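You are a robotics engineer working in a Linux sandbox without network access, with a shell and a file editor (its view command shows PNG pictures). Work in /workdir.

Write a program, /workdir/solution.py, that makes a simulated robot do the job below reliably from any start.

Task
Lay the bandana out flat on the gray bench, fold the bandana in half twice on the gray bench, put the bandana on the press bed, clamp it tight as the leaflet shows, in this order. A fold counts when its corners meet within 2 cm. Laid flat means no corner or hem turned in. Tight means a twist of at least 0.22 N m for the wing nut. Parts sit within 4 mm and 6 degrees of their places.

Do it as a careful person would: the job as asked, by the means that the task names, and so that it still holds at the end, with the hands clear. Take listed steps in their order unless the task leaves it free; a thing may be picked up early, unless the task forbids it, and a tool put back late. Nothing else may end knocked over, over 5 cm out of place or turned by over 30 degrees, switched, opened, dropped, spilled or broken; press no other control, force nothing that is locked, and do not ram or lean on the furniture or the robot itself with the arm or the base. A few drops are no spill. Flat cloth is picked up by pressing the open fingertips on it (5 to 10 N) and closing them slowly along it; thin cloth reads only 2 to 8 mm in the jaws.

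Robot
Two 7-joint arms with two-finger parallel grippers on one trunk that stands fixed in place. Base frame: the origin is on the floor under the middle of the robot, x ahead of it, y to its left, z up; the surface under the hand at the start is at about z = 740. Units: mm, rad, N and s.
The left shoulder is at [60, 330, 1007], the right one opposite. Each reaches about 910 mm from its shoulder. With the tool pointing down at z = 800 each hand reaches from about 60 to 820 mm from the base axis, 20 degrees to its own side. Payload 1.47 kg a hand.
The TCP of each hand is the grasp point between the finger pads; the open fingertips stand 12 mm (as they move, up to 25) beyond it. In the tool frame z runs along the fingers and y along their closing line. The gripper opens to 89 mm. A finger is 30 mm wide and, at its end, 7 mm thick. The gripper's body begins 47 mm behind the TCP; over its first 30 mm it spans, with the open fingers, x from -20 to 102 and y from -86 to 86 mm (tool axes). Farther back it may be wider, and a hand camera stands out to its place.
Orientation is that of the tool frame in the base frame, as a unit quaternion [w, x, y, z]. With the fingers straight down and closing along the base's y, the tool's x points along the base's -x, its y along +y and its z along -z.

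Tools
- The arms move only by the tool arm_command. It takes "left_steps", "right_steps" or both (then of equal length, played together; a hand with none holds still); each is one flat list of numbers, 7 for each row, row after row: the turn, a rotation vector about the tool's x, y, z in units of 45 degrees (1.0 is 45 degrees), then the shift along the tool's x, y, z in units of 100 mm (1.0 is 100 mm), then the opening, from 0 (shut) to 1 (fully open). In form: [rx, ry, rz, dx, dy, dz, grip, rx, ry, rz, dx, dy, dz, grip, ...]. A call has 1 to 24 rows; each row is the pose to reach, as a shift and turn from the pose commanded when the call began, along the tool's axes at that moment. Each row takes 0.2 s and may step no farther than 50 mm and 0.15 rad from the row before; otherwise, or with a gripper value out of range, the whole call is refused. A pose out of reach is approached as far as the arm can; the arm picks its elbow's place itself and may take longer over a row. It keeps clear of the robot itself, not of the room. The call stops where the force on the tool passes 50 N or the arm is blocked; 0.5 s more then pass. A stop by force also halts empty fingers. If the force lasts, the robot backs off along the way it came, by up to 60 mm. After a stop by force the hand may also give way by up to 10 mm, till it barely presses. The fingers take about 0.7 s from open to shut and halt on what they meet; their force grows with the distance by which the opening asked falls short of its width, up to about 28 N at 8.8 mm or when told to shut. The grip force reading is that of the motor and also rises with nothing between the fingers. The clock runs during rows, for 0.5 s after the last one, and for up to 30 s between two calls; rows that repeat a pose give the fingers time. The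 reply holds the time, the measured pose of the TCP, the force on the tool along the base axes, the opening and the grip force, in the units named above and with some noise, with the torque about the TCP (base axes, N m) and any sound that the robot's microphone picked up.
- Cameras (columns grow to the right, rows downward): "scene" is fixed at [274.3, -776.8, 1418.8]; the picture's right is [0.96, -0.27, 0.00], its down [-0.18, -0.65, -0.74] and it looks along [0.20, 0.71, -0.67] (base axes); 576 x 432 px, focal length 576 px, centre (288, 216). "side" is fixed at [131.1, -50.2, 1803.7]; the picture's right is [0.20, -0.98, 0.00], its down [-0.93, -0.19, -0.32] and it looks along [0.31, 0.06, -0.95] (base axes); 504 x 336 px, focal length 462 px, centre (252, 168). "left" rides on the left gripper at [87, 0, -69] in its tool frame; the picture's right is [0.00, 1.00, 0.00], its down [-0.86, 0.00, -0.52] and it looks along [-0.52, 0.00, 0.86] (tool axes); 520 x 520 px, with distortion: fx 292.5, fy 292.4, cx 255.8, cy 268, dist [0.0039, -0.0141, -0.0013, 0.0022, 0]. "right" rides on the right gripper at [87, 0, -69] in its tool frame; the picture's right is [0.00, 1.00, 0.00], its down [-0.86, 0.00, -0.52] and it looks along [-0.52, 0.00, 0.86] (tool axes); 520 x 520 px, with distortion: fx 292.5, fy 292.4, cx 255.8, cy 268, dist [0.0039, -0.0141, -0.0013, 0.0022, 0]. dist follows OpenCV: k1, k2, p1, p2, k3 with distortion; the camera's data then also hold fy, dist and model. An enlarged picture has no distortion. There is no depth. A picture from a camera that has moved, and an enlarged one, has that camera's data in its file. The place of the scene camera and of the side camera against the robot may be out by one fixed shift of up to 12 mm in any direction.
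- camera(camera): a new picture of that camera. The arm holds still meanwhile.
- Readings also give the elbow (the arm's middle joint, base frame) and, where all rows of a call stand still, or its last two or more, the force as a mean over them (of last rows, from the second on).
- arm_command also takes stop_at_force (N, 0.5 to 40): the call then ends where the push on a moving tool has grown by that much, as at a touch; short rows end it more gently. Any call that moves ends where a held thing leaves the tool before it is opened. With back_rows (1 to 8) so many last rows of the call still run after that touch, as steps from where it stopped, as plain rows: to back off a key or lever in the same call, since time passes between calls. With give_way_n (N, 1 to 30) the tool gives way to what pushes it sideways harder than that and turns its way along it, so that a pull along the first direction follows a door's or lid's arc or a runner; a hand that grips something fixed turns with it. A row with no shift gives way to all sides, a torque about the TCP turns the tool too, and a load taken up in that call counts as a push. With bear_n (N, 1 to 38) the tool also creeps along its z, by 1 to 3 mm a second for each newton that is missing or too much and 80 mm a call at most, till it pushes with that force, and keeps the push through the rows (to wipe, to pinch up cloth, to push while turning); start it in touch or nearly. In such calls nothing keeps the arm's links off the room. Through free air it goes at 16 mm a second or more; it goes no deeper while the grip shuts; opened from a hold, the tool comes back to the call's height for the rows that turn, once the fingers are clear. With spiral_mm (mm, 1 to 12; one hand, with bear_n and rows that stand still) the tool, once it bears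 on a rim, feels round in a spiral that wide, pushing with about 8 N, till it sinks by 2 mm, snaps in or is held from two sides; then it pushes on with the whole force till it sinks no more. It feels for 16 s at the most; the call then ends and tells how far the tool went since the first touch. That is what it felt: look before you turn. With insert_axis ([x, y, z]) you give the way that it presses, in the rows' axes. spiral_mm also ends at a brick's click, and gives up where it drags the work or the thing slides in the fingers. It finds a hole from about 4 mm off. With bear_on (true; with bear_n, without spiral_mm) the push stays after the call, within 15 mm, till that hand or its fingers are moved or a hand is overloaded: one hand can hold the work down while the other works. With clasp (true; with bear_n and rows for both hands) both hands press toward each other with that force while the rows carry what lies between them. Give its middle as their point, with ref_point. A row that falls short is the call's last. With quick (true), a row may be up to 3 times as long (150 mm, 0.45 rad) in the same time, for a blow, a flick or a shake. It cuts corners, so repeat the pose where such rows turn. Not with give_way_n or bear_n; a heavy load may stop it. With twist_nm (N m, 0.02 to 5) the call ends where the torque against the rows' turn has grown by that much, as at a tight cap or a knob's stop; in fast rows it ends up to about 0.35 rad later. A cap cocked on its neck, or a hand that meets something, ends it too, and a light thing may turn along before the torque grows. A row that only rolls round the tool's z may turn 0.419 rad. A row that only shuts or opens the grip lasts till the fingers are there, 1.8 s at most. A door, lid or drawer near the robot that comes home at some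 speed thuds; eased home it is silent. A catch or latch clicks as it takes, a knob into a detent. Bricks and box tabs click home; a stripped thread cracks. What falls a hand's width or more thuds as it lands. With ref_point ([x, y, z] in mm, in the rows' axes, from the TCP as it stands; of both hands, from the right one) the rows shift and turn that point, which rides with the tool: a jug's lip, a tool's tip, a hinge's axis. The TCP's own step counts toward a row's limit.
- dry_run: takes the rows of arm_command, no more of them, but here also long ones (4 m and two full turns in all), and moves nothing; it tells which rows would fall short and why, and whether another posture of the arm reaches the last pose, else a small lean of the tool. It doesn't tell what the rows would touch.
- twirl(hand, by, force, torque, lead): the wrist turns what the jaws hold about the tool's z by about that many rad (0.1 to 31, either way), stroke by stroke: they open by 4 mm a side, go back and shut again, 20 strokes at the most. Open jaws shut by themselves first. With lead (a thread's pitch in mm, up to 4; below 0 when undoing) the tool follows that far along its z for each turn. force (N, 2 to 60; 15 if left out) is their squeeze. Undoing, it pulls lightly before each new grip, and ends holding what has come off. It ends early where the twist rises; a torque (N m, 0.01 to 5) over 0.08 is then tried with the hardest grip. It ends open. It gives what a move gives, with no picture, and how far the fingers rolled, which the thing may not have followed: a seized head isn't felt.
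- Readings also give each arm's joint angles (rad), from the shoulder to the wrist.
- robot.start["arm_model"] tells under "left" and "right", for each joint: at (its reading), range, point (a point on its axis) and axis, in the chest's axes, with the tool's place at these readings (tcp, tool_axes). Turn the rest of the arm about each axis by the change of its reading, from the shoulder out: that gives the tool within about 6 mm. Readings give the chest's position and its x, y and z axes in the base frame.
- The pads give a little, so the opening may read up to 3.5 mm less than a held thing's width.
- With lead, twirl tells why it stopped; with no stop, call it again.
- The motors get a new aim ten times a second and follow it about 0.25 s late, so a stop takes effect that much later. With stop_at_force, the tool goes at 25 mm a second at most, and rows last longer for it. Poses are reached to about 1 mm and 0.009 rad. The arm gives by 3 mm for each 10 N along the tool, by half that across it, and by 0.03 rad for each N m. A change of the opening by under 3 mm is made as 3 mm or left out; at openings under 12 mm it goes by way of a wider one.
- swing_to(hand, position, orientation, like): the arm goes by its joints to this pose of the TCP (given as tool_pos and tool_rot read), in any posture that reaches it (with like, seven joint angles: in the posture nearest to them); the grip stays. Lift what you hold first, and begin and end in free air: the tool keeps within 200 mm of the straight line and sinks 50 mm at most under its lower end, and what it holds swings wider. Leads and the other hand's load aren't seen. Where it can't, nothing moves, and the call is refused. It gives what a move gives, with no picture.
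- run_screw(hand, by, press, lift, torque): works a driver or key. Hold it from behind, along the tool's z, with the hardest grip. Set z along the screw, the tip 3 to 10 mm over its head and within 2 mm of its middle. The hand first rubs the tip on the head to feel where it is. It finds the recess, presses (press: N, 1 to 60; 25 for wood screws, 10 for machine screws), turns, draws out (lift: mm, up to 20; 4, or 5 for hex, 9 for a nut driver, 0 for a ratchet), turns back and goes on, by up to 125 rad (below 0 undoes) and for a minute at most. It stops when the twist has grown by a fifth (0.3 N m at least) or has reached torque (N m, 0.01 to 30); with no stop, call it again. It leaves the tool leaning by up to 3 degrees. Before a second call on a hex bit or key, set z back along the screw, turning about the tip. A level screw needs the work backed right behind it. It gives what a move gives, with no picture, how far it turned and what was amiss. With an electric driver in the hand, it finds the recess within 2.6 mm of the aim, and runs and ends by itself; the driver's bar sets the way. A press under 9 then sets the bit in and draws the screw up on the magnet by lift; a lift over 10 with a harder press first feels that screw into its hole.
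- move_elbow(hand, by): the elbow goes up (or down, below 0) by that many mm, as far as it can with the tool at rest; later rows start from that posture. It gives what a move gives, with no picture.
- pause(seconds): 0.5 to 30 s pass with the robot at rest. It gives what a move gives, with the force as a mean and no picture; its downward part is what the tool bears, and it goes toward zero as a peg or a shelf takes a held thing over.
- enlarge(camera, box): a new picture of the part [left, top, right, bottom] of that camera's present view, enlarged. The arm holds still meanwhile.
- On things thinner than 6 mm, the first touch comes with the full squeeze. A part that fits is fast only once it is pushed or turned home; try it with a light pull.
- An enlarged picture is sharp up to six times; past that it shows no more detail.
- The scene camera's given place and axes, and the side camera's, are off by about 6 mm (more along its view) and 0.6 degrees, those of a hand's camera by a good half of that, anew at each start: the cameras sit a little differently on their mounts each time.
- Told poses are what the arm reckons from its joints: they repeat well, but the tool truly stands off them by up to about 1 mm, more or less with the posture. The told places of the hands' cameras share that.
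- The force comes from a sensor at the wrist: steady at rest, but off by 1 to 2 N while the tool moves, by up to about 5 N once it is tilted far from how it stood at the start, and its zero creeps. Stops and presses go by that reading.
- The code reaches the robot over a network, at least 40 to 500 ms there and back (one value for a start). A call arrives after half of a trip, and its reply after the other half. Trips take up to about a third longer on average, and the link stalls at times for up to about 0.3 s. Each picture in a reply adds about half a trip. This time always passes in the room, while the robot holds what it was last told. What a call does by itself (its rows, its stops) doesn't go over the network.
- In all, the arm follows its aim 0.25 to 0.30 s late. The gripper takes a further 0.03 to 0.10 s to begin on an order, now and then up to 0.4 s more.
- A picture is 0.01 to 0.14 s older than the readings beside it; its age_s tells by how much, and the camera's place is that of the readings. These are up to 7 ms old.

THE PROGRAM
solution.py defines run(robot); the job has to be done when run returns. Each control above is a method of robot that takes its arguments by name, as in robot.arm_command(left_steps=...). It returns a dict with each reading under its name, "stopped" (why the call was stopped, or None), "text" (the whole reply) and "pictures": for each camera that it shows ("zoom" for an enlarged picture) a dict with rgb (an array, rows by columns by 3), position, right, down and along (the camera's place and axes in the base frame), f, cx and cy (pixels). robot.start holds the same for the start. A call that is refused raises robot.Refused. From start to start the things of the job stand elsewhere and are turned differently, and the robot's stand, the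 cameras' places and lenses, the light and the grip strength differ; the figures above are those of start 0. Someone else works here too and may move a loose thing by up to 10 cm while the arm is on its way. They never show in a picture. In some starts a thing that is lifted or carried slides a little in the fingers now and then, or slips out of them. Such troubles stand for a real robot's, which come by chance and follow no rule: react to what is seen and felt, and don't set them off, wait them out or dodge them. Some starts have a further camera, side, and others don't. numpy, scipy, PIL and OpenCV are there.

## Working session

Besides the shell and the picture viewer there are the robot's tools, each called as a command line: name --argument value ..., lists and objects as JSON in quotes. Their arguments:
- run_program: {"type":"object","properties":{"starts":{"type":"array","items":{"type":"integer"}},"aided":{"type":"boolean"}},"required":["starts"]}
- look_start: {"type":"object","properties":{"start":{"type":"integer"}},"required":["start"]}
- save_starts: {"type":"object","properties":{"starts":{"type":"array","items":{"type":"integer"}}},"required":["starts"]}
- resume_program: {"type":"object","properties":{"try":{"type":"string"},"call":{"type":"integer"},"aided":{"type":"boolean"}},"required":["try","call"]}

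Start 0 reads:
clock: 0.0
left_tool_pos: [431.2, 261.1, 1033.1]
left_tool_rot: [0.001, 0.0, 1.0, -0.001]
left_wrist_force: [0.0, 0.0, 0.0]
left_torque: [0.0, 0.0, 0.0]
left_width: 88.8
left_finger_force: 0.0
left_joint angles: [1.248, -0.576, -0.843, 2.176, -0.426, 1.388, -2.567]
left_elbow: [56.0, 465.9, 1272.0]
right_tool_pos: [443.4, -131.9, 1054.0]
right_tool_rot: [0.0, 0.0, 1.0, 0.0]
right_wrist_force: [0.0, 0.0, 0.0]
right_torque: [0.0, 0.0, 0.0]
right_width: 88.8
right_finger_force: 0.0
right_joint angles: [0.974, -0.182, -0.454, 1.965, -0.082, 1.34, -2.597]
right_elbow: [75.1, -348.0, 1304.1]
chest position: [0.1, -0.0, 1007.0]
chest axes: [[1.0, 0.0, 0.0], [0.0, 1.0, 0.0], [0.0, 0.0, 1.0]]
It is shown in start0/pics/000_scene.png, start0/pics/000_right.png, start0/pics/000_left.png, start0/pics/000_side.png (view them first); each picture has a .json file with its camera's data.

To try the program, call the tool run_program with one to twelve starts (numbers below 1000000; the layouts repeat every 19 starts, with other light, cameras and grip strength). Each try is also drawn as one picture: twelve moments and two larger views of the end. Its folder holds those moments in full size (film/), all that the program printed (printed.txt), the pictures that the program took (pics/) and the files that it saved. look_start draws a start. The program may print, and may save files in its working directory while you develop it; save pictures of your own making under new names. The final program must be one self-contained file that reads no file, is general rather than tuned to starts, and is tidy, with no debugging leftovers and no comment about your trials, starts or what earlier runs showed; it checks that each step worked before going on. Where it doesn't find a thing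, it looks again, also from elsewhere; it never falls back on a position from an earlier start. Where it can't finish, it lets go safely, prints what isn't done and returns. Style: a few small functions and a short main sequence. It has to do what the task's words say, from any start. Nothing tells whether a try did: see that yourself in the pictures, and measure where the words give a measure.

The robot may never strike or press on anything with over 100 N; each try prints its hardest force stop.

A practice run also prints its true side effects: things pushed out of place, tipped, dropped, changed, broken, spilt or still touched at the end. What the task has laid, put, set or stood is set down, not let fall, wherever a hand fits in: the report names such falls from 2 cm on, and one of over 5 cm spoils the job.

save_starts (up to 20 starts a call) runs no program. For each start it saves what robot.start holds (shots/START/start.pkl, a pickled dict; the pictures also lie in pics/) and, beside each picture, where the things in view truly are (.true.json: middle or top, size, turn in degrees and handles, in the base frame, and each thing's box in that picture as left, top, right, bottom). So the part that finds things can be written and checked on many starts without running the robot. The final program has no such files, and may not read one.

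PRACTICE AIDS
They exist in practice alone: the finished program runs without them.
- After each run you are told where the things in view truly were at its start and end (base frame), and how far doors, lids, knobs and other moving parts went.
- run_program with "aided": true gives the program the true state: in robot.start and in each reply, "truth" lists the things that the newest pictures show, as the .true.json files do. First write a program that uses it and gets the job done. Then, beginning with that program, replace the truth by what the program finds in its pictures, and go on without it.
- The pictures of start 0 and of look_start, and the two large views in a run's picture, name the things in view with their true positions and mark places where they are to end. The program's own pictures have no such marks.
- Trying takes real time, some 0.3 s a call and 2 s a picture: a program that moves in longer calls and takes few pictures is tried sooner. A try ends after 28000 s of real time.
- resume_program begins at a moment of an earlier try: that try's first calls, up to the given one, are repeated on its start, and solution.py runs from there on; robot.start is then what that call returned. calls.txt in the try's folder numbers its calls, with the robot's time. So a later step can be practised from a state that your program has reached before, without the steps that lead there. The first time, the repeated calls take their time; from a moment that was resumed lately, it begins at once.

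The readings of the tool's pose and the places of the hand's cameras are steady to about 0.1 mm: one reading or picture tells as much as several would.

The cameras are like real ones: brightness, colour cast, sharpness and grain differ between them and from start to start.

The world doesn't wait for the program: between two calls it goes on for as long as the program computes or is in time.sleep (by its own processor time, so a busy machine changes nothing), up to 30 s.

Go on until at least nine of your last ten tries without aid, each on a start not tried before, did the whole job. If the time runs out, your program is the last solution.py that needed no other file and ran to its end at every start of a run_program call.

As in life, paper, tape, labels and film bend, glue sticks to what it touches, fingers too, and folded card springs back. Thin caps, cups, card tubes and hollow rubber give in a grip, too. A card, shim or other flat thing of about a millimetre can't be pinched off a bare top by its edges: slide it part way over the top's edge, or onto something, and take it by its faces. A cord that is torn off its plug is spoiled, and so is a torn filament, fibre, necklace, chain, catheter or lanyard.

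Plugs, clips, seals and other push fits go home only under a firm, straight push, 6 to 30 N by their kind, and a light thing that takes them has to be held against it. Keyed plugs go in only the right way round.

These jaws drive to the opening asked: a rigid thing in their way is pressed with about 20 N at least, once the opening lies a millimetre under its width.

```bash
cd /workdir; ls -laR . | head -50; for f in start0/pics/*.json; do echo $f; cat $f; echo; done
```

```text
.:
total 16
drwxr-xr-x  4 agent agent 4096 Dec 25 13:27 .
drwxr-xr-x 22 root  root  4096 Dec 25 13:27 ..
drwxr-xr-x  2 agent agent 4096 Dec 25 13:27 pics
drwxr-xr-x  3 agent agent 4096 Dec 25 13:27 start0

./pics:
total 8
drwxr-xr-x 2 agent agent 4096 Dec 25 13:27 .
drwxr-xr-x 4 agent agent 4096 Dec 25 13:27 ..

./start0:
total 12
drwxr-xr-x 3 agent agent 4096 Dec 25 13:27 .
drwxr-xr-x 4 agent agent 4096 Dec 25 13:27 ..
drwxr-xr-x 2 agent agent 4096 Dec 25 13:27 pics

./start0/pics:
total 1380
drwxr-xr-x 2 agent agent   4096 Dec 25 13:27 .
drwxr-xr-x 3 agent agent   4096 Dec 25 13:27 ..
-rw-r--r-- 1 agent agent    272 Jan  1  1970 000_left.json
-rw-r--r-- 1 agent agent 350388 Jan  1  1970 000_left.png
-rw-r--r-- 1 agent agent    267 Jan  1  1970 000_right.json
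-rw-r--r-- 1 agent agent 357520 Jan  1  1970 000_right.png
-rw-r--r-- 1 agent agent    197 Jan  1  1970 000_scene.json
-rw-r--r-- 1 agent agent 421180 Jan  1  1970 000_scene.png
-rw-r--r-- 1 agent agent    196 Jan  1  1970 000_side.json
-rw-r--r-- 1 agent agent 250696 Jan  1  1970 000_side.png
start0/pics/000_left.json
{"position": [344.3, 261.0, 1100.8], "right": [0.0012, 1.0, -0.0018], "down": [0.8548, -0.0001, 0.519], "along": [0.519, -0.0021, -0.8548], "f": 292.5, "cx": 255.8, "cy": 268.0, "fy": 292.4, "dist": [0.0039, -0.0141, -0.0013, 0.0022, 0], "model": "radial", "age_s": 0.088}
start0/pics/000_right.json
{"position": [356.6, -131.5, 1123.5], "right": [0.0001, 1.0, -0.0003], "down": [0.856, 0.0, 0.517], "along": [0.517, -0.0004, -0.856], "f": 292.5, "cx": 255.8, "cy": 268.0, "fy": 292.4, "dist": [0.0039, -0.0141, -0.0013, 0.0022, 0], "model": "radial", "age_s": 0.081}
start0/pics/000_scene.json
{"position": [274.3, -776.8, 1418.8], "right": [0.9626, -0.2708, 0.0], "down": [-0.1821, -0.6472, -0.7402], "along": [0.2005, 0.7126, -0.6723], "f": 575.6, "cx": 288.0, "cy": 216.0, "age_s": 0.099}
start0/pics/000_side.json
{"position": [131.1, -50.2, 1803.7], "right": [0.2024, -0.9793, 0.0], "down": [-0.9277, -0.1917, -0.3202], "along": [0.3136, 0.0648, -0.9473], "f": 461.6, "cx": 252.0, "cy": 168.0, "age_s": 0.104}
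```

View /workdir/start0/pics/000_scene.png

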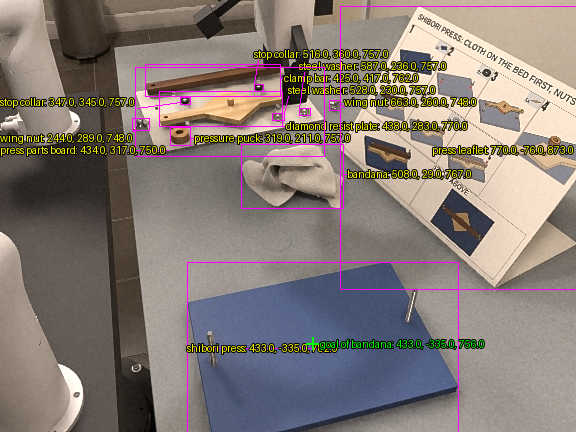

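View /workdir/start0/pics/000_right.png

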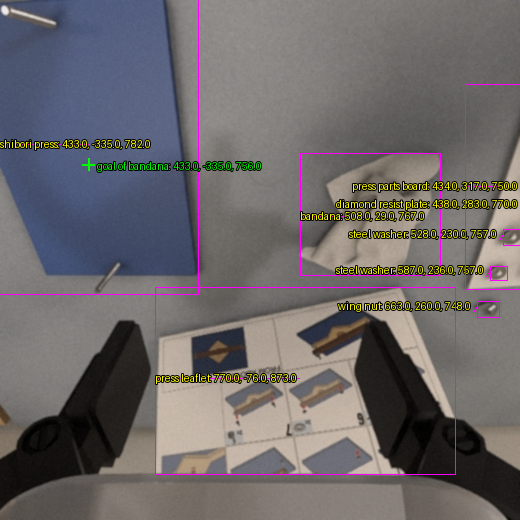

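View /workdir/start0/pics/000_left.png

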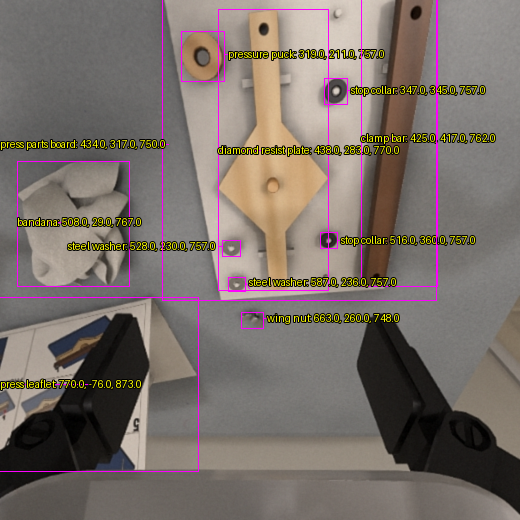

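View /workdir/start0/pics/000_side.png

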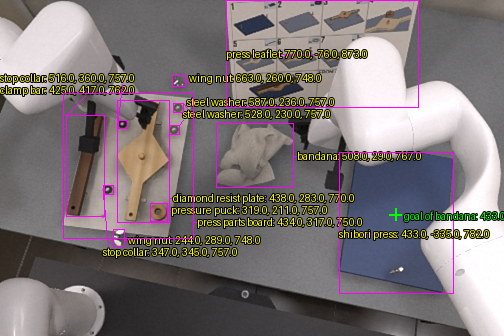

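save_starts --starts '[0,1,2,3,4,5,6,7,8,9,10,11,12,13,14,15,16,17,18]'

```text
shots/0: start.pkl, pics/000_scene.true.json, pics/000_right.true.json, pics/000_left.true.json, pics/000_side.true.json
shots/1: start.pkl, pics/000_scene.true.json, pics/000_right.true.json, pics/000_left.true.json, pics/000_side.true.json
shots/2: start.pkl, pics/000_scene.true.json, pics/000_right.true.json, pics/000_left.true.json, pics/000_side.true.json
shots/3: start.pkl, pics/000_scene.true.json, pics/000_right.true.json, pics/000_left.true.json, pics/000_side.true.json
shots/4: start.pkl, pics/000_scene.true.json, pics/000_right.true.json, pics/000_left.true.json, pics/000_side.true.json
shots/5: start.pkl, pics/000_scene.true.json, pics/000_right.true.json, pics/000_left.true.json, pics/000_side.true.json
shots/6: start.pkl, pics/000_scene.true.json, pics/000_right.true.json, pics/000_left.true.json, pics/000_side.true.json
shots/7: start.pkl, pics/000_scene.true.json, pics/000_right.true.json, pics/000_left.true.json, pics/000_side.true.json
shots/8: start.pkl, pics/000_scene.true.json, pics/000_right.true.json, pics/000_left.true.json, pics/000_side.true.json
shots/9: start.pkl, pics/000_scene.true.json, pics/000_right.true.json, pics/000_left.true.json, pics/000_side.true.json
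shots/10: start.pkl, pics/000_scene.true.json, pics/000_right.true.json, pics/000_left.true.json, pics/000_side.true.json
shots/11: start.pkl, pics/000_scene.true.json, pics/000_right.true.json, pics/000_left.true.json, pics/000_side.true.json
shots/12: start.pkl, pics/000_scene.true.json, pics/000_right.true.json, pics/000_left.true.json, pics/000_side.true.json
shots/13: start.pkl, pics/000_scene.true.json, pics/000_right.true.json, pics/000_left.true.json, pics/000_side.true.json
shots/14: start.pkl, pics/000_scene.true.json, pics/000_right.true.json, pics/000_left.true.json, pics/000_side.true.json
shots/15: start.pkl, pics/000_scene.true.json, pics/000_right.true.json, pics/000_left.true.json, pics/000_side.true.json
shots/16: start.pkl, pics/000_scene.true.json, pics/000_right.true.json, pics/000_left.true.json, pics/000_side.true.json
shots/17: start.pkl, pics/000_scene.true.json, pics/000_right.true.json, pics/000_left.true.json, pics/000_side.true.json
shots/18: start.pkl, pics/000_scene.true.json, pics/000_right.true.json, pics/000_left.true.json, pics/000_side.true.json
```

```bash
cd /workdir; nproc; free -g; python3 -c "import numpy, scipy, cv2, PIL; print(numpy.__version__, scipy.__version__, cv2.__version__)"; python3 --version; pip list 2>/dev/null | head -80
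```

```text
2
               total        used        free      shared  buff/cache   available
Mem:               3           0           3           0           0           3
Swap:              0           0           0
2.3.5 1.16.1 4.12.0
Python 3.13.15
```

```bash
cd /workdir; ls shots/0/pics; cat shots/0/pics/000_side.true.json; echo; python3 -c "
import pickle
s=pickle.load(open('shots/0/start.pkl','rb'))
for k,v in s.items():
    if k=='pictures':
        for c,p in v.items(): print(c,{a:(b if a!='rgb' else b.shape) for a,b in p.items()})
    else: print(k,repr(v))
"
```

```text
000_left.json
000_left.png
000_left.true.json
000_right.json
000_right.png
000_right.true.json
000_scene.json
000_scene.png
000_scene.true.json
000_side.json
000_side.png
000_side.true.json
{"time_s": 0.0, "things": [{"name": "bandana", "centre": [508.0, 29.0, 767.0], "corners": [[457.0, -38.0, 747.0], [565.0, -64.0, 741.0], [570.0, 66.0, 784.0], [420.0, 99.0, 741.0]], "top_z": 814.0, "own_corners": [[420.0, 99.0, 741.0], [506.0, 31.0, 741.0], [565.0, -64.0, 741.0], [513.0, 75.0, 779.0]], "lies_open": 0.17, "box": [216, 123, 293, 187]}, {"name": "gray bench", "top": [618.0, -10.0, 740.0], "size": [1370.0, 810.0], "yaw": -90.0}, {"name": "press bed", "top": [433.0, -335.0, 756.0], "size": [220.0, 230.0], "yaw": -90.0}, {"name": "diamond resist plate", "centre": [438.0, 283.0, 770.0], "size": [128.0, 306.0, 28.0], "yaw": -85.0, "tilt": 0, "foot_top_z": [756.0, 783.0], "box": [117, 100, 169, 222]}, {"name": "pressure puck", "centre": [319.0, 211.0, 757.0], "size": [38.0, 38.0, 18.0], "yaw": -85.0, "tilt": 0, "foot_top_z": [748.0, 766.0], "box": [150, 203, 167, 221]}, {"name": "clamp bar", "centre": [425.0, 417.0, 762.0], "size": [28.0, 312.0, 16.0], "yaw": -85.0, "tilt": 0, "foot_top_z": [754.0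, 770.0], "box": [66, 115, 104, 216]}, {"name": "stop collar", "centre": [347.0, 345.0, 757.0], "size": [22.0, 22.0, 6.0], "yaw": -85.0, "tilt": 0, "foot_top_z": [754.0, 760.0], "box": [103, 185, 113, 194]}, {"name": "steel washer", "centre": [528.0, 230.0, 757.0], "size": [24.0, 24.0, 2.0], "yaw": -85.0, "tilt": 0, "foot_top_z": [756.0, 758.0], "box": [169, 125, 179, 134]}, {"name": "stop collar", "centre": [516.0, 360.0, 757.0], "size": [22.0, 22.0, 6.0], "yaw": -85.0, "tilt": 0, "foot_top_z": [754.0, 760.0], "box": [118, 120, 127, 128]}, {"name": "steel washer", "centre": [587.0, 236.0, 757.0], "size": [24.0, 24.0, 2.0], "yaw": -85.0, "tilt": 0, "foot_top_z": [756.0, 758.0], "box": [173, 103, 183, 112]}, {"name": "wing nut", "centre": [244.0, 289.0, 748.0], "size": [39.0, 16.0, 21.0], "yaw": 0.0, "tilt": 90, "foot_top_z": [735.0, 760.0], "box": [113, 229, 124, 246]}, {"name": "wing nut", "centre": [663.0, 260.0, 748.0], "size": [39.0, 16.0, 21.0], "yaw": 60.0, "tilt": 90, "foot_top_z": [740.0, 756.0], "box": [172, 75, 185, 86]}, {"name": "press parts board", "centre": [434.0, 317.0, 750.0], "size": [250.0, 360.0, 20.0], "yaw": -85.0, "tilt": 0, "foot_top_z": [740.0, 760.0], "box": [63, 93, 193, 238]}, {"name": "shibori press", "centre": [433.0, -335.0, 782.0], "size": [230.0, 320.0, 85.0], "yaw": -90.0, "tilt": 0, "foot_top_z": [740.0, 825.0], "box": [339, 152, 453, 293]}, {"name": "press leaflet", "centre": [770.0, -76.0, 873.0], "size": [420.0, 193.0, 265.0], "yaw": -75.0, "tilt": 0, "foot_top_z": [740.0, 1005.0], "box": [226, 0, 418, 107]}]}
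stopped None
text 'clock: 0.0\nleft_tool_pos: [431.2, 261.1, 1033.1]\nleft_tool_rot: [0.001, 0.0, 1.0, -0.001]\nleft_wrist_force: [0.0, 0.0, 0.0]\nleft_torque: [0.0, 0.0, 0.0]\nleft_width: 88.8\nleft_finger_force: 0.0\nleft_joint angles: [1.248, -0.576, -0.843, 2.176, -0.426, 1.388, -2.567]\nleft_elbow: [56.0, 465.9, 1272.0]\nright_tool_pos: [443.4, -131.9, 1054.0]\nright_tool_rot: [0.0, 0.0, 1.0, 0.0]\nright_wrist_force: [0.0, 0.0, 0.0]\nright_torque: [0.0, 0.0, 0.0]\nright_width: 88.8\nright_finger_force: 0.0\nright_joint angles: [0.974, -0.182, -0.454, 1.965, -0.082, 1.34, -2.597]\nright_elbow: [75.1, -348.0, 1304.1]\nchest position: [0.1, -0.0, 1007.0]\nchest axes: [[1.0, 0.0, 0.0], [0.0, 1.0, 0.0], [0.0, 0.0, 1.0]]'
clock 0.0
left_tool_pos [431.2, 261.1, 1033.1]
left_tool_rot [0.001, 0.0, 1.0, -0.001]
left_wrist_force [0.0, 0.0, 0.0]
left_torque [0.0, 0.0, 0.0]
left_width 88.8
left_finger_force 0.0
left_joint angles [1.248, -0.576, -0.843, 2.176, -0.426, 1.388, -2.567]
left_elbow [56.0, 465.9, 1272.0]
right_tool_pos [443.4, -131.9, 1054.0]
right_tool_rot [0.0, 0.0, 1.0, 0.0]
right_wrist_force [0.0, 0.0, 0.0]
right_torque [0.0, 0.0, 0.0]
right_width 88.8
right_finger_force 0.0
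right_joint angles [0.974, -0.182, -0.454, 1.965, -0.082, 1.34, -2.597]
right_elbow [75.1, -348.0, 1304.1]
chest position [0.1, -0.0, 1007.0]
chest axes [[1.0, 0.0, 0.0], [0.0, 1.0, 0.0], [0.0, 0.0, 1.0]]
scene {'position': array([ 274.3, -776.8, 1418.8]), 'right': array([ 0.9626, -0.2708,  0.    ]), 'down': array([-0.1821, -0.6472, -0.7402]), 'along': array([ 0.2005,  0.7126, -0.6723]), 'f': 575.6, 'cx': 288.0, 'cy': 216.0, 'age_s': 0.099, 'rgb': (432, 576, 3)}
right {'position': array([ 356.6, -131.5, 1123.5]), 'right': array([ 1.e-04,  1.e+00, -3.e-04]), 'down': array([0.856, 0.   , 0.517]), 'along': array([ 5.17e-01, -4.00e-04, -8.56e-01]), 'f': 292.5, 'cx': 255.8, 'cy': 268.0, 'fy': 292.4, 'dist': array([ 0.0039, -0.0141, -0.0013,  0.0022,  0.    ]), 'model': 'radial', 'age_s': 0.081, 'rgb': (520, 520, 3)}
left {'position': array([ 344.3,  261. , 1100.8]), 'right': array([ 0.0012,  1.    , -0.0018]), 'down': array([ 8.548e-01, -1.000e-04,  5.190e-01]), 'along': array([ 0.519 , -0.0021, -0.8548]), 'f': 292.5, 'cx': 255.8, 'cy': 268.0, 'fy': 292.4, 'dist': array([ 0.0039, -0.0141, -0.0013,  0.0022,  0.    ]), 'model': 'radial', 'age_s': 0.088, 'rgb': (520, 520, 3)}
side {'position': array([ 131.1,  -50.2, 1803.7]), 'right': array([ 0.2024, -0.9793,  0.    ]), 'down': array([-0.9277, -0.1917, -0.3202]), 'along': array([ 0.3136,  0.0648, -0.9473]), 'f': 461.6, 'cx': 252.0, 'cy': 168.0, 'age_s': 0.104, 'rgb': (336, 504, 3)}
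arm_model {'left': {'at': [1.24826, -0.57561, -0.84317, 2.17608, -0.42534, 1.38771, -2.56773], 'range': [[-3.05433, 3.05433], [-2.02458, 2.05949], [-3.05433, 3.05433], [-0.05236, 3.15905], [-3.05433, 3.05433], [-1.65806, 3.10669], [-3.05433, 3.05433]], 'point': [[60.0, 330.0, 0.0], [60.0, 330.0, 0.0], [9.5, 481.3, 245.8], [55.9, 465.9, 264.8], [366.9, 302.9, 272.7], [366.9, 302.9, 272.7], [430.8, 261.5, 175.9]], 'axis': [[0.0, 0.0, -1.0], [0.9485, 0.3169, 0.0], [0.1725, -0.5163, -0.8389], [0.4323, 0.8049, -0.4065], [-0.826, 0.5343, 0.1796], [0.543, 0.8397, -0.0006], [-0.0018, 0.0019, 1.0]], 'slides': [False, False, False, False, False, False, False], 'tcp': [431.1, 261.2, 26.1], 'tool_axes': [[-1.0, 0.0002, -0.0018], [0.0002, 1.0, -0.0019], [0.0018, -0.0019, -1.0]]}, 'right': {'at': [0.97442, -0.18151, -0.45326, 1.96524, -0.08133, 1.34094, -2.59618], 'range': [[-3.05433, 3.05433], [-2.02458, 2.05949], [-3.05433, 3.05433], [-0.05236, 3.15905], [-3.05433, 3.05433], [-1.65806, 3.10669], [-3.05433, 3.05433]], 'point': [[60.0, -330.0, 0.0], [60.0, -330.0, 0.0], [30.3, -373.7, 288.2], [75.4, -348.3, 296.7], [378.7, -171.3, 293.8], [378.7, -171.3, 293.8], [443.6, -131.8, 196.8]], 'axis': [[0.0, 0.0, 1.0], [-0.8273, 0.5617, 0.0], [-0.1014, -0.1493, 0.9836], [-0.5019, 0.8613, 0.079], [0.832, 0.5058, -0.2281], [-0.5195, 0.8545, -0.0001], [-0.0002, -0.0003, -1.0]], 'slides': [False, False, False, False, False, False, False], 'tcp': [443.6, -131.8, 47.0], 'tool_axes': [[-1.0, -0.0009, 0.0002], [-0.0009, 1.0, -0.0003], [-0.0002, -0.0003, -1.0]]}}
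```

```bash
cd /workdir; mkdir -p v; python3 -c "
import pickle, numpy as np, cv2
ims=[]
for i in range(19):
    s=pickle.load(open(f'shots/{i}/start.pkl','rb'))
    im=s['pictures']['scene']['rgb'][...,::-1].copy()
    print(i,im.shape,list(s['pictures']),s['left_tool_pos'],s['right_tool_pos'],s['chest position'],s['pictures']['scene']['position'])
    im=cv2.resize(im,(480,360))
    cv2.putText(im,str(i),(5,25),0,1,(0,255,0),2)
    ims.append(im)
ims.append(ims[0]*0)
cv2.imwrite('v/a.png',np.vstack([np.hstack(ims[r*4:r*4+4]) for r in range(3)]))
cv2.imwrite('v/b.png',np.vstack([np.hstack(ims[r*4:r*4+4]) for r in range(3,5)]))
"
```

```text
0 (432, 576, 3) ['scene', 'right', 'left', 'side'] [431.2, 261.1, 1033.1] [443.4, -131.9, 1054.0] [0.1, -0.0, 1007.0] [ 274.3 -776.8 1418.8]
1 (432, 576, 3) ['scene', 'right', 'left', 'side'] [446.2, 346.4, 1057.3] [388.6, -45.6, 1072.0] [-0.0, -0.1, 1007.0] [ 219.7 -673.3 1389.1]
2 (432, 576, 3) ['scene', 'right', 'left', 'side'] [437.7, 468.2, 1004.7] [462.9, 2.1, 985.7] [0.1, -0.0, 1007.0] [ 904.1  831.4 1403.2]
3 (432, 576, 3) ['scene', 'right', 'left', 'side'] [402.9, 228.7, 1034.1] [447.0, -121.2, 1007.6] [-0.0, -0.0, 1007.1] [  75.5  821.  1893.5]
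4 (432, 576, 3) ['scene', 'right', 'left', 'side'] [388.7, 365.6, 1079.1] [461.4, -34.8, 986.9] [-0.1, 0.1, 1006.9] [ 219.7  889.  1427. ]
5 (432, 576, 3) ['scene', 'right', 'left', 'side'] [426.8, 413.5, 1015.1] [551.1, -25.6, 992.1] [0.1, 0.0, 1006.9] [ 623.5  980.8 1876.2]
6 (432, 576, 3) ['scene', 'right', 'left', 'side'] [426.8, 425.3, 1091.1] [389.6, -35.5, 1084.7] [0.0, 0.1, 1006.9] [ -71.  1128.7 1553.1]
7 (432, 576, 3) ['scene', 'right', 'left', 'side'] [429.9, 443.9, 1000.3] [462.7, 6.4, 998.5] [0.1, -0.1, 1007.0] [ 713.8  758.3 1571. ]
8 (432, 576, 3) ['scene', 'right', 'left', 'side'] [412.0, 490.8, 1029.1] [462.5, -15.3, 1064.8] [-0.2, 0.1, 1006.9] [ 431.   978.5 1473.9]
9 (432, 576, 3) ['scene', 'right', 'left', 'side'] [435.7, 470.1, 1023.3] [460.6, 42.3, 1002.2] [-0.0, 0.2, 1007.2] [ -98.2  756.  1456.6]
10 (432, 576, 3) ['scene', 'right', 'left', 'side'] [390.8, 248.0, 1090.5] [514.2, -100.2, 995.9] [-0.0, 0.2, 1007.0] [ 870.1 -390.4 1658.2]
11 (432, 576, 3) ['scene', 'right', 'left', 'side'] [484.1, 370.7, 997.4] [382.4, -84.4, 1077.6] [-0.0, 0.1, 1006.9] [ 314.5 -604.4 1559.7]
12 (432, 576, 3) ['scene', 'right', 'left', 'side'] [487.2, 400.5, 1042.2] [387.2, -57.8, 1087.7] [-0.2, 0.1, 1007.1] [ 966.8  533.4 1695.4]
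13 (432, 576, 3) ['scene', 'right', 'left', 'side'] [471.7, 362.1, 1005.5] [493.6, -113.8, 1015.4] [-0.0, -0.2, 1006.9] [ 816.3  710.1 1553.5]
14 (432, 576, 3) ['scene', 'right', 'left', 'side'] [476.1, 242.1, 989.9] [495.2, -200.1, 994.0] [0.1, -0.2, 1007.0] [ 953.1  545.9 1512.3]
15 (432, 576, 3) ['scene', 'right', 'left', 'side'] [396.2, 239.1, 1090.9] [504.1, -81.2, 981.7] [0.0, -0.1, 1006.9] [ 898.4  499.6 1632.7]
16 (432, 576, 3) ['scene', 'right', 'left', 'side'] [483.4, 420.5, 1024.6] [386.8, -60.0, 1086.2] [0.1, -0.2, 1007.1] [ 739.6  745.2 1570.6]
17 (432, 576, 3) ['scene', 'right', 'left', 'side'] [503.0, 266.1, 1007.8] [454.5, -85.4, 1045.2] [0.0, 0.1, 1006.9] [ 224.4  988.5 1758.4]
18 (432, 576, 3) ['scene', 'right', 'left', 'side'] [366.4, 282.4, 1091.2] [442.4, -139.5, 1007.5] [0.0, -0.0, 1006.9] [ 529.   852.6 1460.7]
```

View /workdir/v/a.png

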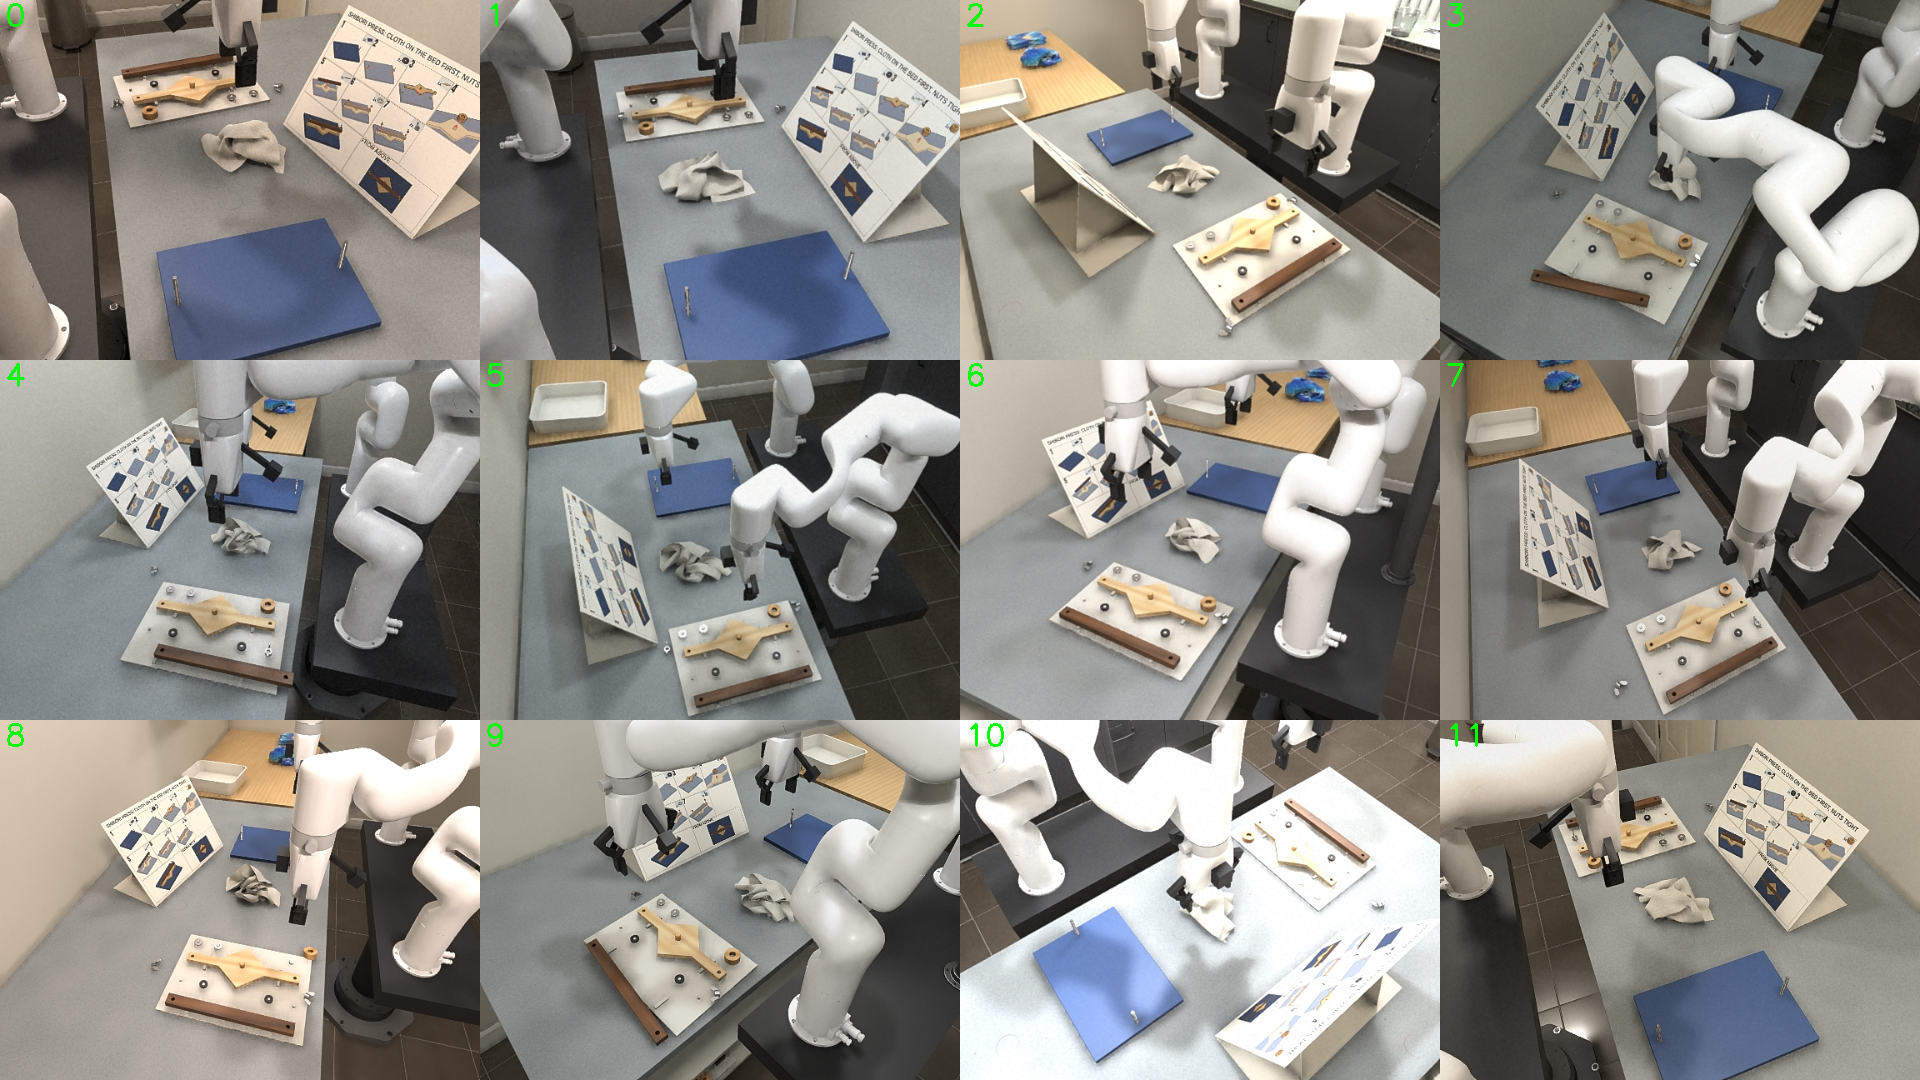

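View /workdir/v/b.png

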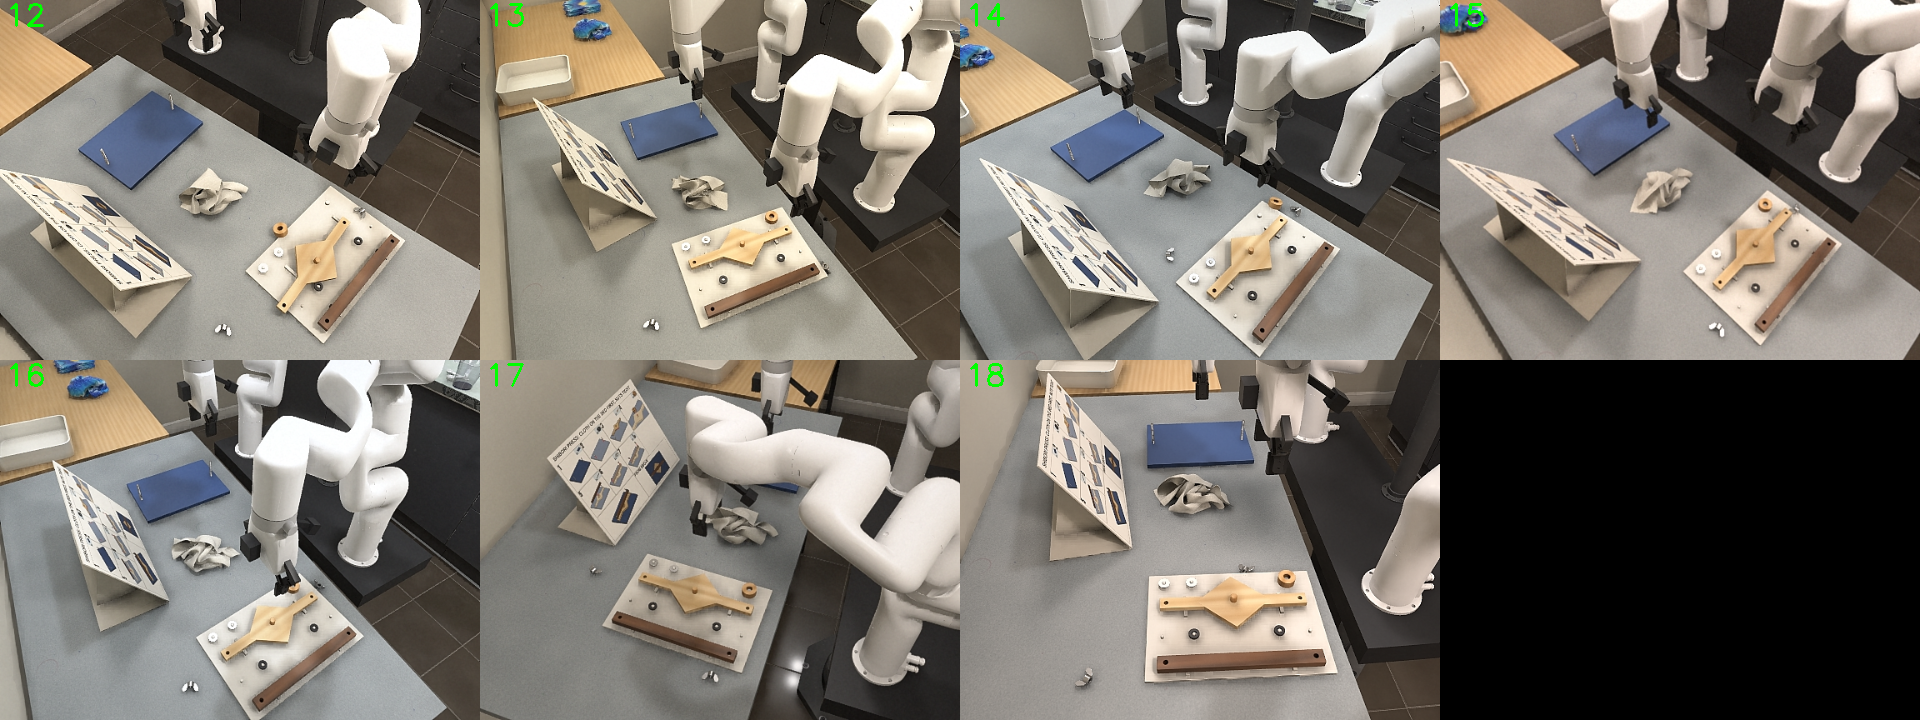

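```bash
cd /workdir; cat > tr.py <<'E'
import json,glob
def truth(i):
    d={}
    for f in glob.glob(f'shots/{i}/pics/*.true.json'):
        for t in json.load(open(f))['things']:
            k=(t['name'],tuple(t.get('centre',t.get('top'))))
            d[k]=t
    return list(d.values())
if __name__=='__main__':
  for i in range(19):
    print('---',i)
    for t in sorted(truth(i),key=lambda t:t['name']):
        if t['name']=='bandana': print('  bandana',t['centre'],t['top_z'],t['lies_open'])
        elif t['name'] in('steel washer','stop collar','pressure puck','wing nut'): print('  ',t['name'][-6:],[int(x) for x in t['centre']],t['yaw'] if t['name']=='wing nut' else '',t['tilt'] or '',end=';')
        else: print('  ',t['name'],[int(x) for x in t.get('centre',t.get('top'))],[int(x) for x in t['size']],int(t['yaw']),end=';')
    print()
E
python3 tr.py
```

```text
--- 0
  bandana [508.0, 29.0, 767.0] 814.0 0.17
   clamp bar [425, 417, 762] [28, 312, 16] -85;   diamond resist plate [438, 283, 770] [128, 306, 28] -85;   gray bench [618, -10, 740] [1370, 810] -90;   press bed [433, -335, 756] [220, 230] -90;   press leaflet [770, -76, 873] [420, 193, 265] -75;   press parts board [434, 317, 750] [250, 360, 20] -85;   e puck [319, 211, 757]  ;   shibori press [433, -335, 782] [230, 320, 85] -90;   washer [528, 230, 757]  ;   washer [587, 236, 757]  ;   collar [347, 345, 757]  ;   collar [516, 360, 757]  ;   ng nut [244, 289, 748] 0.0 90;   ng nut [663, 260, 748] 60.0 90;
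--- 1
  bandana [399.0, 95.0, 760.0] 814.0 0.18
   clamp bar [433, 515, 762] [28, 312, 16] -90;   diamond resist plate [433, 380, 770] [128, 306, 28] -90;   gray bench [618, 90, 740] [1370, 810] -90;   press bed [433, -235, 756] [220, 230] -90;   press leaflet [747, 51, 873] [420, 193, 265] -89;   press parts board [433, 415, 750] [250, 360, 20] -90;   e puck [308, 320, 757]  ;   shibori press [433, -235, 782] [230, 320, 85] -90;   washer [518, 320, 757]  ;   washer [578, 320, 757]  ;   collar [348, 450, 757]  ;   collar [518, 450, 757]  ;   ng nut [255, 393, 756] 98.0 90;   ng nut [672, 339, 748] 33.0 90;
--- 2
  bandana [485.0, 126.0, 765.0] 812.0 0.17
   clamp bar [486, 560, 762] [28, 312, 16] -92;   diamond resist plate [481, 426, 770] [128, 306, 28] -92;   gray bench [668, 140, 740] [1370, 810] -90;   press bed [483, -185, 756] [220, 230] -90;   press leaflet [794, 74, 873] [420, 193, 265] -82;   press parts board [482, 461, 750] [250, 360, 20] -92;   e puck [353, 371, 757]  ;   shibori press [483, -185, 782] [230, 320, 85] -90;   washer [563, 362, 757]  ;   washer [623, 360, 757]  ;   collar [399, 499, 757]  ;   collar [568, 492, 757]  ;   ng nut [291, 386, 748] 6.0 90;   ng nut [678, 574, 748] 21.0 90;
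--- 3
  bandana [487.0, 83.0, 767.0] 817.0 0.16
   clamp bar [515, 496, 757] [28, 312, 16] 103;   diamond resist plate [483, 330, 770] [128, 306, 28] -90;   gray bench [668, 40, 740] [1370, 810] -90;   press bed [483, -285, 756] [220, 230] -90;   press leaflet [792, -1, 873] [420, 193, 265] -82;   press parts board [483, 365, 750] [250, 360, 20] -90;   e puck [358, 270, 757]  ;   shibori press [483, -285, 782] [230, 320, 85] -90;   washer [568, 270, 757]  ;   washer [628, 270, 757]  ;   collar [398, 400, 757]  ;   collar [568, 400, 757]  ;   ng nut [308, 307, 756] 86.0 90;   ng nut [765, 291, 748] 41.0 90;
--- 4
  bandana [431.0, 85.0, 762.0] 813.0 0.18
   clamp bar [359, 525, 762] [28, 312, 16] 91;   diamond resist plate [416, 398, 770] [128, 306, 28] -89;   gray bench [618, 90, 740] [1370, 810] -90;   press bed [433, -235, 756] [220, 230] -90;   press leaflet [782, -29, 873] [420, 193, 265] -96;   press parts board [415, 433, 750] [250, 360, 20] -89;   e puck [293, 335, 757]  ;   shibori press [433, -235, 782] [230, 320, 85] -90;   washer [503, 340, 757]  ;   washer [563, 342, 757]  ;   collar [329, 466, 757]  ;   collar [499, 470, 757]  ;   ng nut [266, 464, 758] -89.0 ;   ng nut [647, 272, 748] 115.0 90;
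--- 5
  bandana [513.0, 151.0, 763.0] 817.0 0.19
   clamp bar [434, 576, 762] [28, 312, 16] -88;   diamond resist plate [439, 441, 770] [128, 306, 28] -88;   gray bench [618, 140, 740] [1370, 810] -90;   press bed [433, -185, 756] [220, 230] -90;   press leaflet [768, 194, 873] [420, 193, 265] -86;   press parts board [437, 476, 750] [250, 360, 20] -88;   e puck [316, 377, 757]  ;   shibori press [433, -185, 782] [230, 320, 85] -90;   washer [526, 384, 757]  ;   washer [586, 386, 757]  ;   collar [351, 508, 757]  ;   collar [521, 514, 757]  ;   ng nut [245, 367, 748] 103.0 90;   ng nut [635, 418, 750] -99.0 ;
--- 6
  bandana [450.0, 114.0, 761.0] 810.0 0.18
   clamp bar [424, 533, 762] [28, 312, 16] -93;   diamond resist plate [417, 398, 770] [128, 306, 28] -93;   gray bench [618, 90, 740] [1370, 810] -90;   press bed [433, -235, 756] [220, 230] -90;   press parts board [419, 433, 750] [250, 360, 20] -93;   e puck [290, 344, 757]  ;   shibori press [433, -235, 782] [230, 320, 85] -90;   washer [499, 334, 757]  ;   washer [559, 332, 757]  ;   collar [336, 472, 757]  ;   collar [505, 464, 757]  ;   ng nut [241, 370, 756] 150.0 90;   ng nut [649, 342, 748] -70.0 90;
--- 7
  bandana [476.0, 138.0, 766.0] 820.0 0.16
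   clamp bar [494, 545, 762] [28, 312, 16] -87;   diamond resist plate [501, 410, 770] [128, 306, 28] -87;   gray bench [668, 90, 740] [1370, 810] -90;   press bed [483, -235, 756] [220, 230] -90;   press leaflet [790, 42, 873] [420, 193, 265] -95;   press parts board [499, 445, 750] [250, 360, 20] -87;   e puck [380, 344, 757]  ;   shibori press [483, -235, 782] [230, 320, 85] -90;   washer [589, 355, 757]  ;   washer [649, 358, 757]  ;   collar [412, 476, 757]  ;   collar [582, 485, 757]  ;   ng nut [350, 472, 758] -87.0 ;   ng nut [747, 480, 748] -149.0 90;
--- 8
  bandana [566.0, 159.0, 764.0] 826.0 0.18
   clamp bar [531, 625, 762] [28, 312, 16] -91;   diamond resist plate [528, 490, 770] [128, 306, 28] -91;   gray bench [718, 190, 740] [1370, 810] -90;   press bed [533, -135, 756] [220, 230] -90;   press parts board [529, 525, 750] [250, 360, 20] -91;   e puck [354, 392, 754]  17;   shibori press [533, -135, 782] [230, 320, 85] -90;   washer [612, 428, 757]  ;   washer [672, 427, 757]  ;   collar [445, 561, 757]  ;   collar [615, 558, 757]  ;   ng nut [348, 533, 756] -107.0 90;   ng nut [763, 524, 748] -79.0 90;
--- 9
  bandana [384.0, 149.0, 761.0] 805.0 0.18
   clamp bar [390, 595, 756] [28, 312, 16] 87;   diamond resist plate [412, 426, 770] [128, 306, 28] -87;   gray bench [618, 140, 740] [1370, 810] -90;   press bed [433, -185, 756] [220, 230] -90;   press leaflet [762, 137, 873] [420, 193, 265] -92;   press parts board [410, 461, 750] [250, 360, 20] -87;   e puck [291, 359, 757]  ;   shibori press [433, -185, 782] [230, 320, 85] -90;   washer [500, 371, 757]  ;   washer [560, 374, 757]  ;   collar [324, 491, 757]  ;   collar [493, 501, 757]  ;   ng nut [242, 457, 756] 141.0 90;   ng nut [643, 405, 748] -73.0 90;
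--- 10
  bandana [422.0, -20.0, 765.0] 812.0 0.16
   clamp bar [417, 427, 762] [28, 312, 16] -88;   diamond resist plate [423, 292, 770] [128, 306, 28] -88;   gray bench [618, -10, 740] [1370, 810] -90;   press bed [433, -335, 756] [220, 230] -90;   press leaflet [787, 1, 873] [420, 193, 265] -88;   press parts board [421, 327, 750] [250, 360, 20] -88;   e puck [301, 227, 757]  ;   shibori press [433, -335, 782] [230, 320, 85] -90;   washer [511, 236, 757]  ;   washer [570, 238, 757]  ;   collar [335, 358, 757]  ;   collar [505, 366, 757]  ;   ng nut [272, 356, 758] -88.0 ;   ng nut [688, 355, 748] -116.0 90;
--- 11
  bandana [550.0, 53.0, 761.0] 801.0 0.18
   clamp bar [511, 469, 762] [28, 312, 16] -87;   diamond resist plate [517, 334, 770] [128, 306, 28] -87;   gray bench [718, 40, 740] [1370, 810] -90;   press bed [533, -285, 756] [220, 230] -90;   press parts board [516, 369, 750] [250, 360, 20] -87;   e puck [395, 268, 757]  ;   shibori press [533, -285, 782] [230, 320, 85] -90;   washer [605, 278, 757]  ;   washer [665, 280, 757]  ;   collar [429, 400, 757]  ;   collar [599, 408, 757]  ;   ng nut [366, 397, 758] -87.0 ;   ng nut [810, 399, 748] -92.0 90;
--- 12
  bandana [568.0, 127.0, 766.0] 815.0 0.14
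   clamp bar [530, 580, 762] [28, 312, 16] -96;   diamond resist plate [560, 468, 770] [128, 306, 28] 89;   gray bench [718, 140, 740] [1370, 810] -90;   press bed [533, -185, 756] [220, 230] -90;   press parts board [519, 480, 750] [250, 360, 20] -96;   e puck [537, 344, 755]  19;   shibori press [533, -185, 782] [230, 320, 85] -90;   washer [593, 377, 757]  ;   washer [652, 370, 757]  ;   collar [438, 525, 757]  ;   collar [607, 506, 757]  ;   ng nut [356, 488, 756] 75.0 90;   ng nut [828, 383, 748] 114.0 90;
--- 13
  bandana [557.0, 69.0, 762.0] 811.0 0.18
   clamp bar [546, 445, 762] [28, 312, 16] -94;   diamond resist plate [535, 311, 770] [128, 306, 28] -94;   gray bench [718, 40, 740] [1370, 810] -90;   press bed [533, -285, 756] [220, 230] -90;   press leaflet [843, -87, 873] [420, 193, 265] -81;   press parts board [538, 346, 750] [250, 360, 20] -94;   e puck [406, 261, 757]  ;   shibori press [533, -285, 782] [230, 320, 85] -90;   washer [615, 244, 757]  ;   washer [675, 240, 757]  ;   collar [456, 387, 757]  ;   collar [625, 374, 757]  ;   ng nut [358, 461, 750] -94.0 148;   ng nut [828, 396, 748] 145.0 90;
--- 14
  bandana [439.0, -18.0, 763.0] 802.0 0.18
   clamp bar [507, 446, 762] [28, 312, 16] -89;   diamond resist plate [509, 311, 770] [128, 306, 28] -89;   gray bench [668, -10, 740] [1370, 810] -90;   press bed [483, -335, 756] [220, 230] -90;   press leaflet [830, 15, 873] [420, 193, 265] -94;   press parts board [508, 346, 750] [250, 360, 20] -89;   e puck [319, 256, 754]  17;   shibori press [483, -335, 782] [230, 320, 85] -90;   washer [595, 252, 757]  ;   washer [655, 253, 757]  ;   collar [423, 379, 757]  ;   collar [593, 382, 757]  ;   ng nut [295, 313, 748] 72.0 90;   ng nut [646, 158, 748] -136.0 90;
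--- 15
  bandana [527.0, 12.0, 760.0] 805.0 0.18
   clamp bar [471, 460, 762] [28, 312, 16] -88;   diamond resist plate [474, 325, 770] [128, 306, 28] -88;   gray bench [668, 40, 740] [1370, 810] -90;   press bed [483, -285, 756] [220, 230] -90;   press leaflet [843, -49, 873] [420, 193, 265] -81;   press parts board [473, 360, 750] [250, 360, 20] -88;   e puck [351, 262, 757]  ;   shibori press [483, -285, 782] [230, 320, 85] -90;   washer [561, 268, 757]  ;   washer [621, 269, 757]  ;   collar [387, 393, 757]  ;   collar [557, 398, 757]  ;   ng nut [296, 329, 756] -3.0 90;   ng nut [694, 398, 748] 102.0 90;
--- 16
  bandana [492.0, 99.0, 761.0] 813.0 0.19
   clamp bar [433, 548, 762] [28, 312, 16] -85;   diamond resist plate [445, 413, 770] [128, 306, 28] -85;   gray bench [618, 90, 740] [1370, 810] -90;   press bed [433, -235, 756] [220, 230] -90;   press leaflet [737, -10, 873] [420, 193, 265] -92;   press parts board [442, 448, 750] [250, 360, 20] -85;   e puck [326, 342, 757]  ;   shibori press [433, -235, 782] [230, 320, 85] -90;   washer [535, 361, 757]  ;   washer [595, 366, 757]  ;   collar [354, 475, 757]  ;   collar [524, 490, 757]  ;   ng nut [253, 373, 750] 104.0 ;   ng nut [696, 446, 748] 151.0 90;
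--- 17
  bandana [508.0, 31.0, 759.0] 808.0 0.2
   clamp bar [530, 440, 762] [28, 312, 16] -91;   diamond resist plate [527, 305, 770] [128, 306, 28] -91;   gray bench [718, 40, 740] [1370, 810] -90;   press bed [533, -285, 756] [220, 230] -90;   press parts board [528, 340, 750] [250, 360, 20] -91;   e puck [401, 247, 757]  ;   shibori press [533, -285, 782] [230, 320, 85] -90;   washer [611, 243, 757]  ;   washer [670, 241, 757]  ;   collar [443, 376, 757]  ;   collar [613, 373, 757]  ;   ng nut [414, 500, 748] -174.0 90;   ng nut [812, 311, 748] -14.0 90;
--- 18
  bandana [471.0, -21.0, 764.0] 813.0 0.18
   clamp bar [419, 479, 762] [28, 312, 16] -92;   diamond resist plate [413, 344, 770] [128, 306, 28] -92;   gray bench [618, 40, 740] [1370, 810] -90;   press bed [433, -285, 756] [220, 230] -90;   press leaflet [750, -42, 873] [420, 193, 265] -83;   press parts board [415, 379, 750] [250, 360, 20] -92;   e puck [286, 289, 757]  ;   shibori press [433, -285, 782] [230, 320, 85] -90;   washer [496, 281, 757]  ;   washer [556, 279, 757]  ;   collar [331, 417, 757]  ;   collar [501, 411, 757]  ;   ng nut [369, 243, 748] -28.0 91;   ng nut [706, 481, 748] 56.0 90;
```

```bash
cd /workdir; cat > solution.py <<'E'
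import numpy as np, cv2
def run(robot):
    def z(cam, box, name):
        r = robot.enlarge(camera=cam, box=box)
        p = r['pictures']['zoom']
        print(name, p['rgb'].shape, {k:v for k,v in p.items() if k!='rgb'}, r['clock'])
        cv2.imwrite(name+'.png', p['rgb'][...,::-1])
    print([a for a in dir(robot) if not a.startswith('_')])
    r = robot.camera(camera='side'); print(r['text'])
    z('side',[220,0,420,110],'leaf_side')
    z('scene',[340,0,576,290],'leaf_scene')
    z('scene',[130,60,350,160],'parts')
    z('left',[220,290,280,350],'nut')
    z('side',[105,222,135,252],'nut2')
    z('left',[160,20,360,220],'pl1')
    z('left',[200,180,360,340],'pl2')
    z('scene',[180,310,250,380],'stud')
    z('right',[290,140,450,300],'cloth')
E
```

```text
(no output)
```

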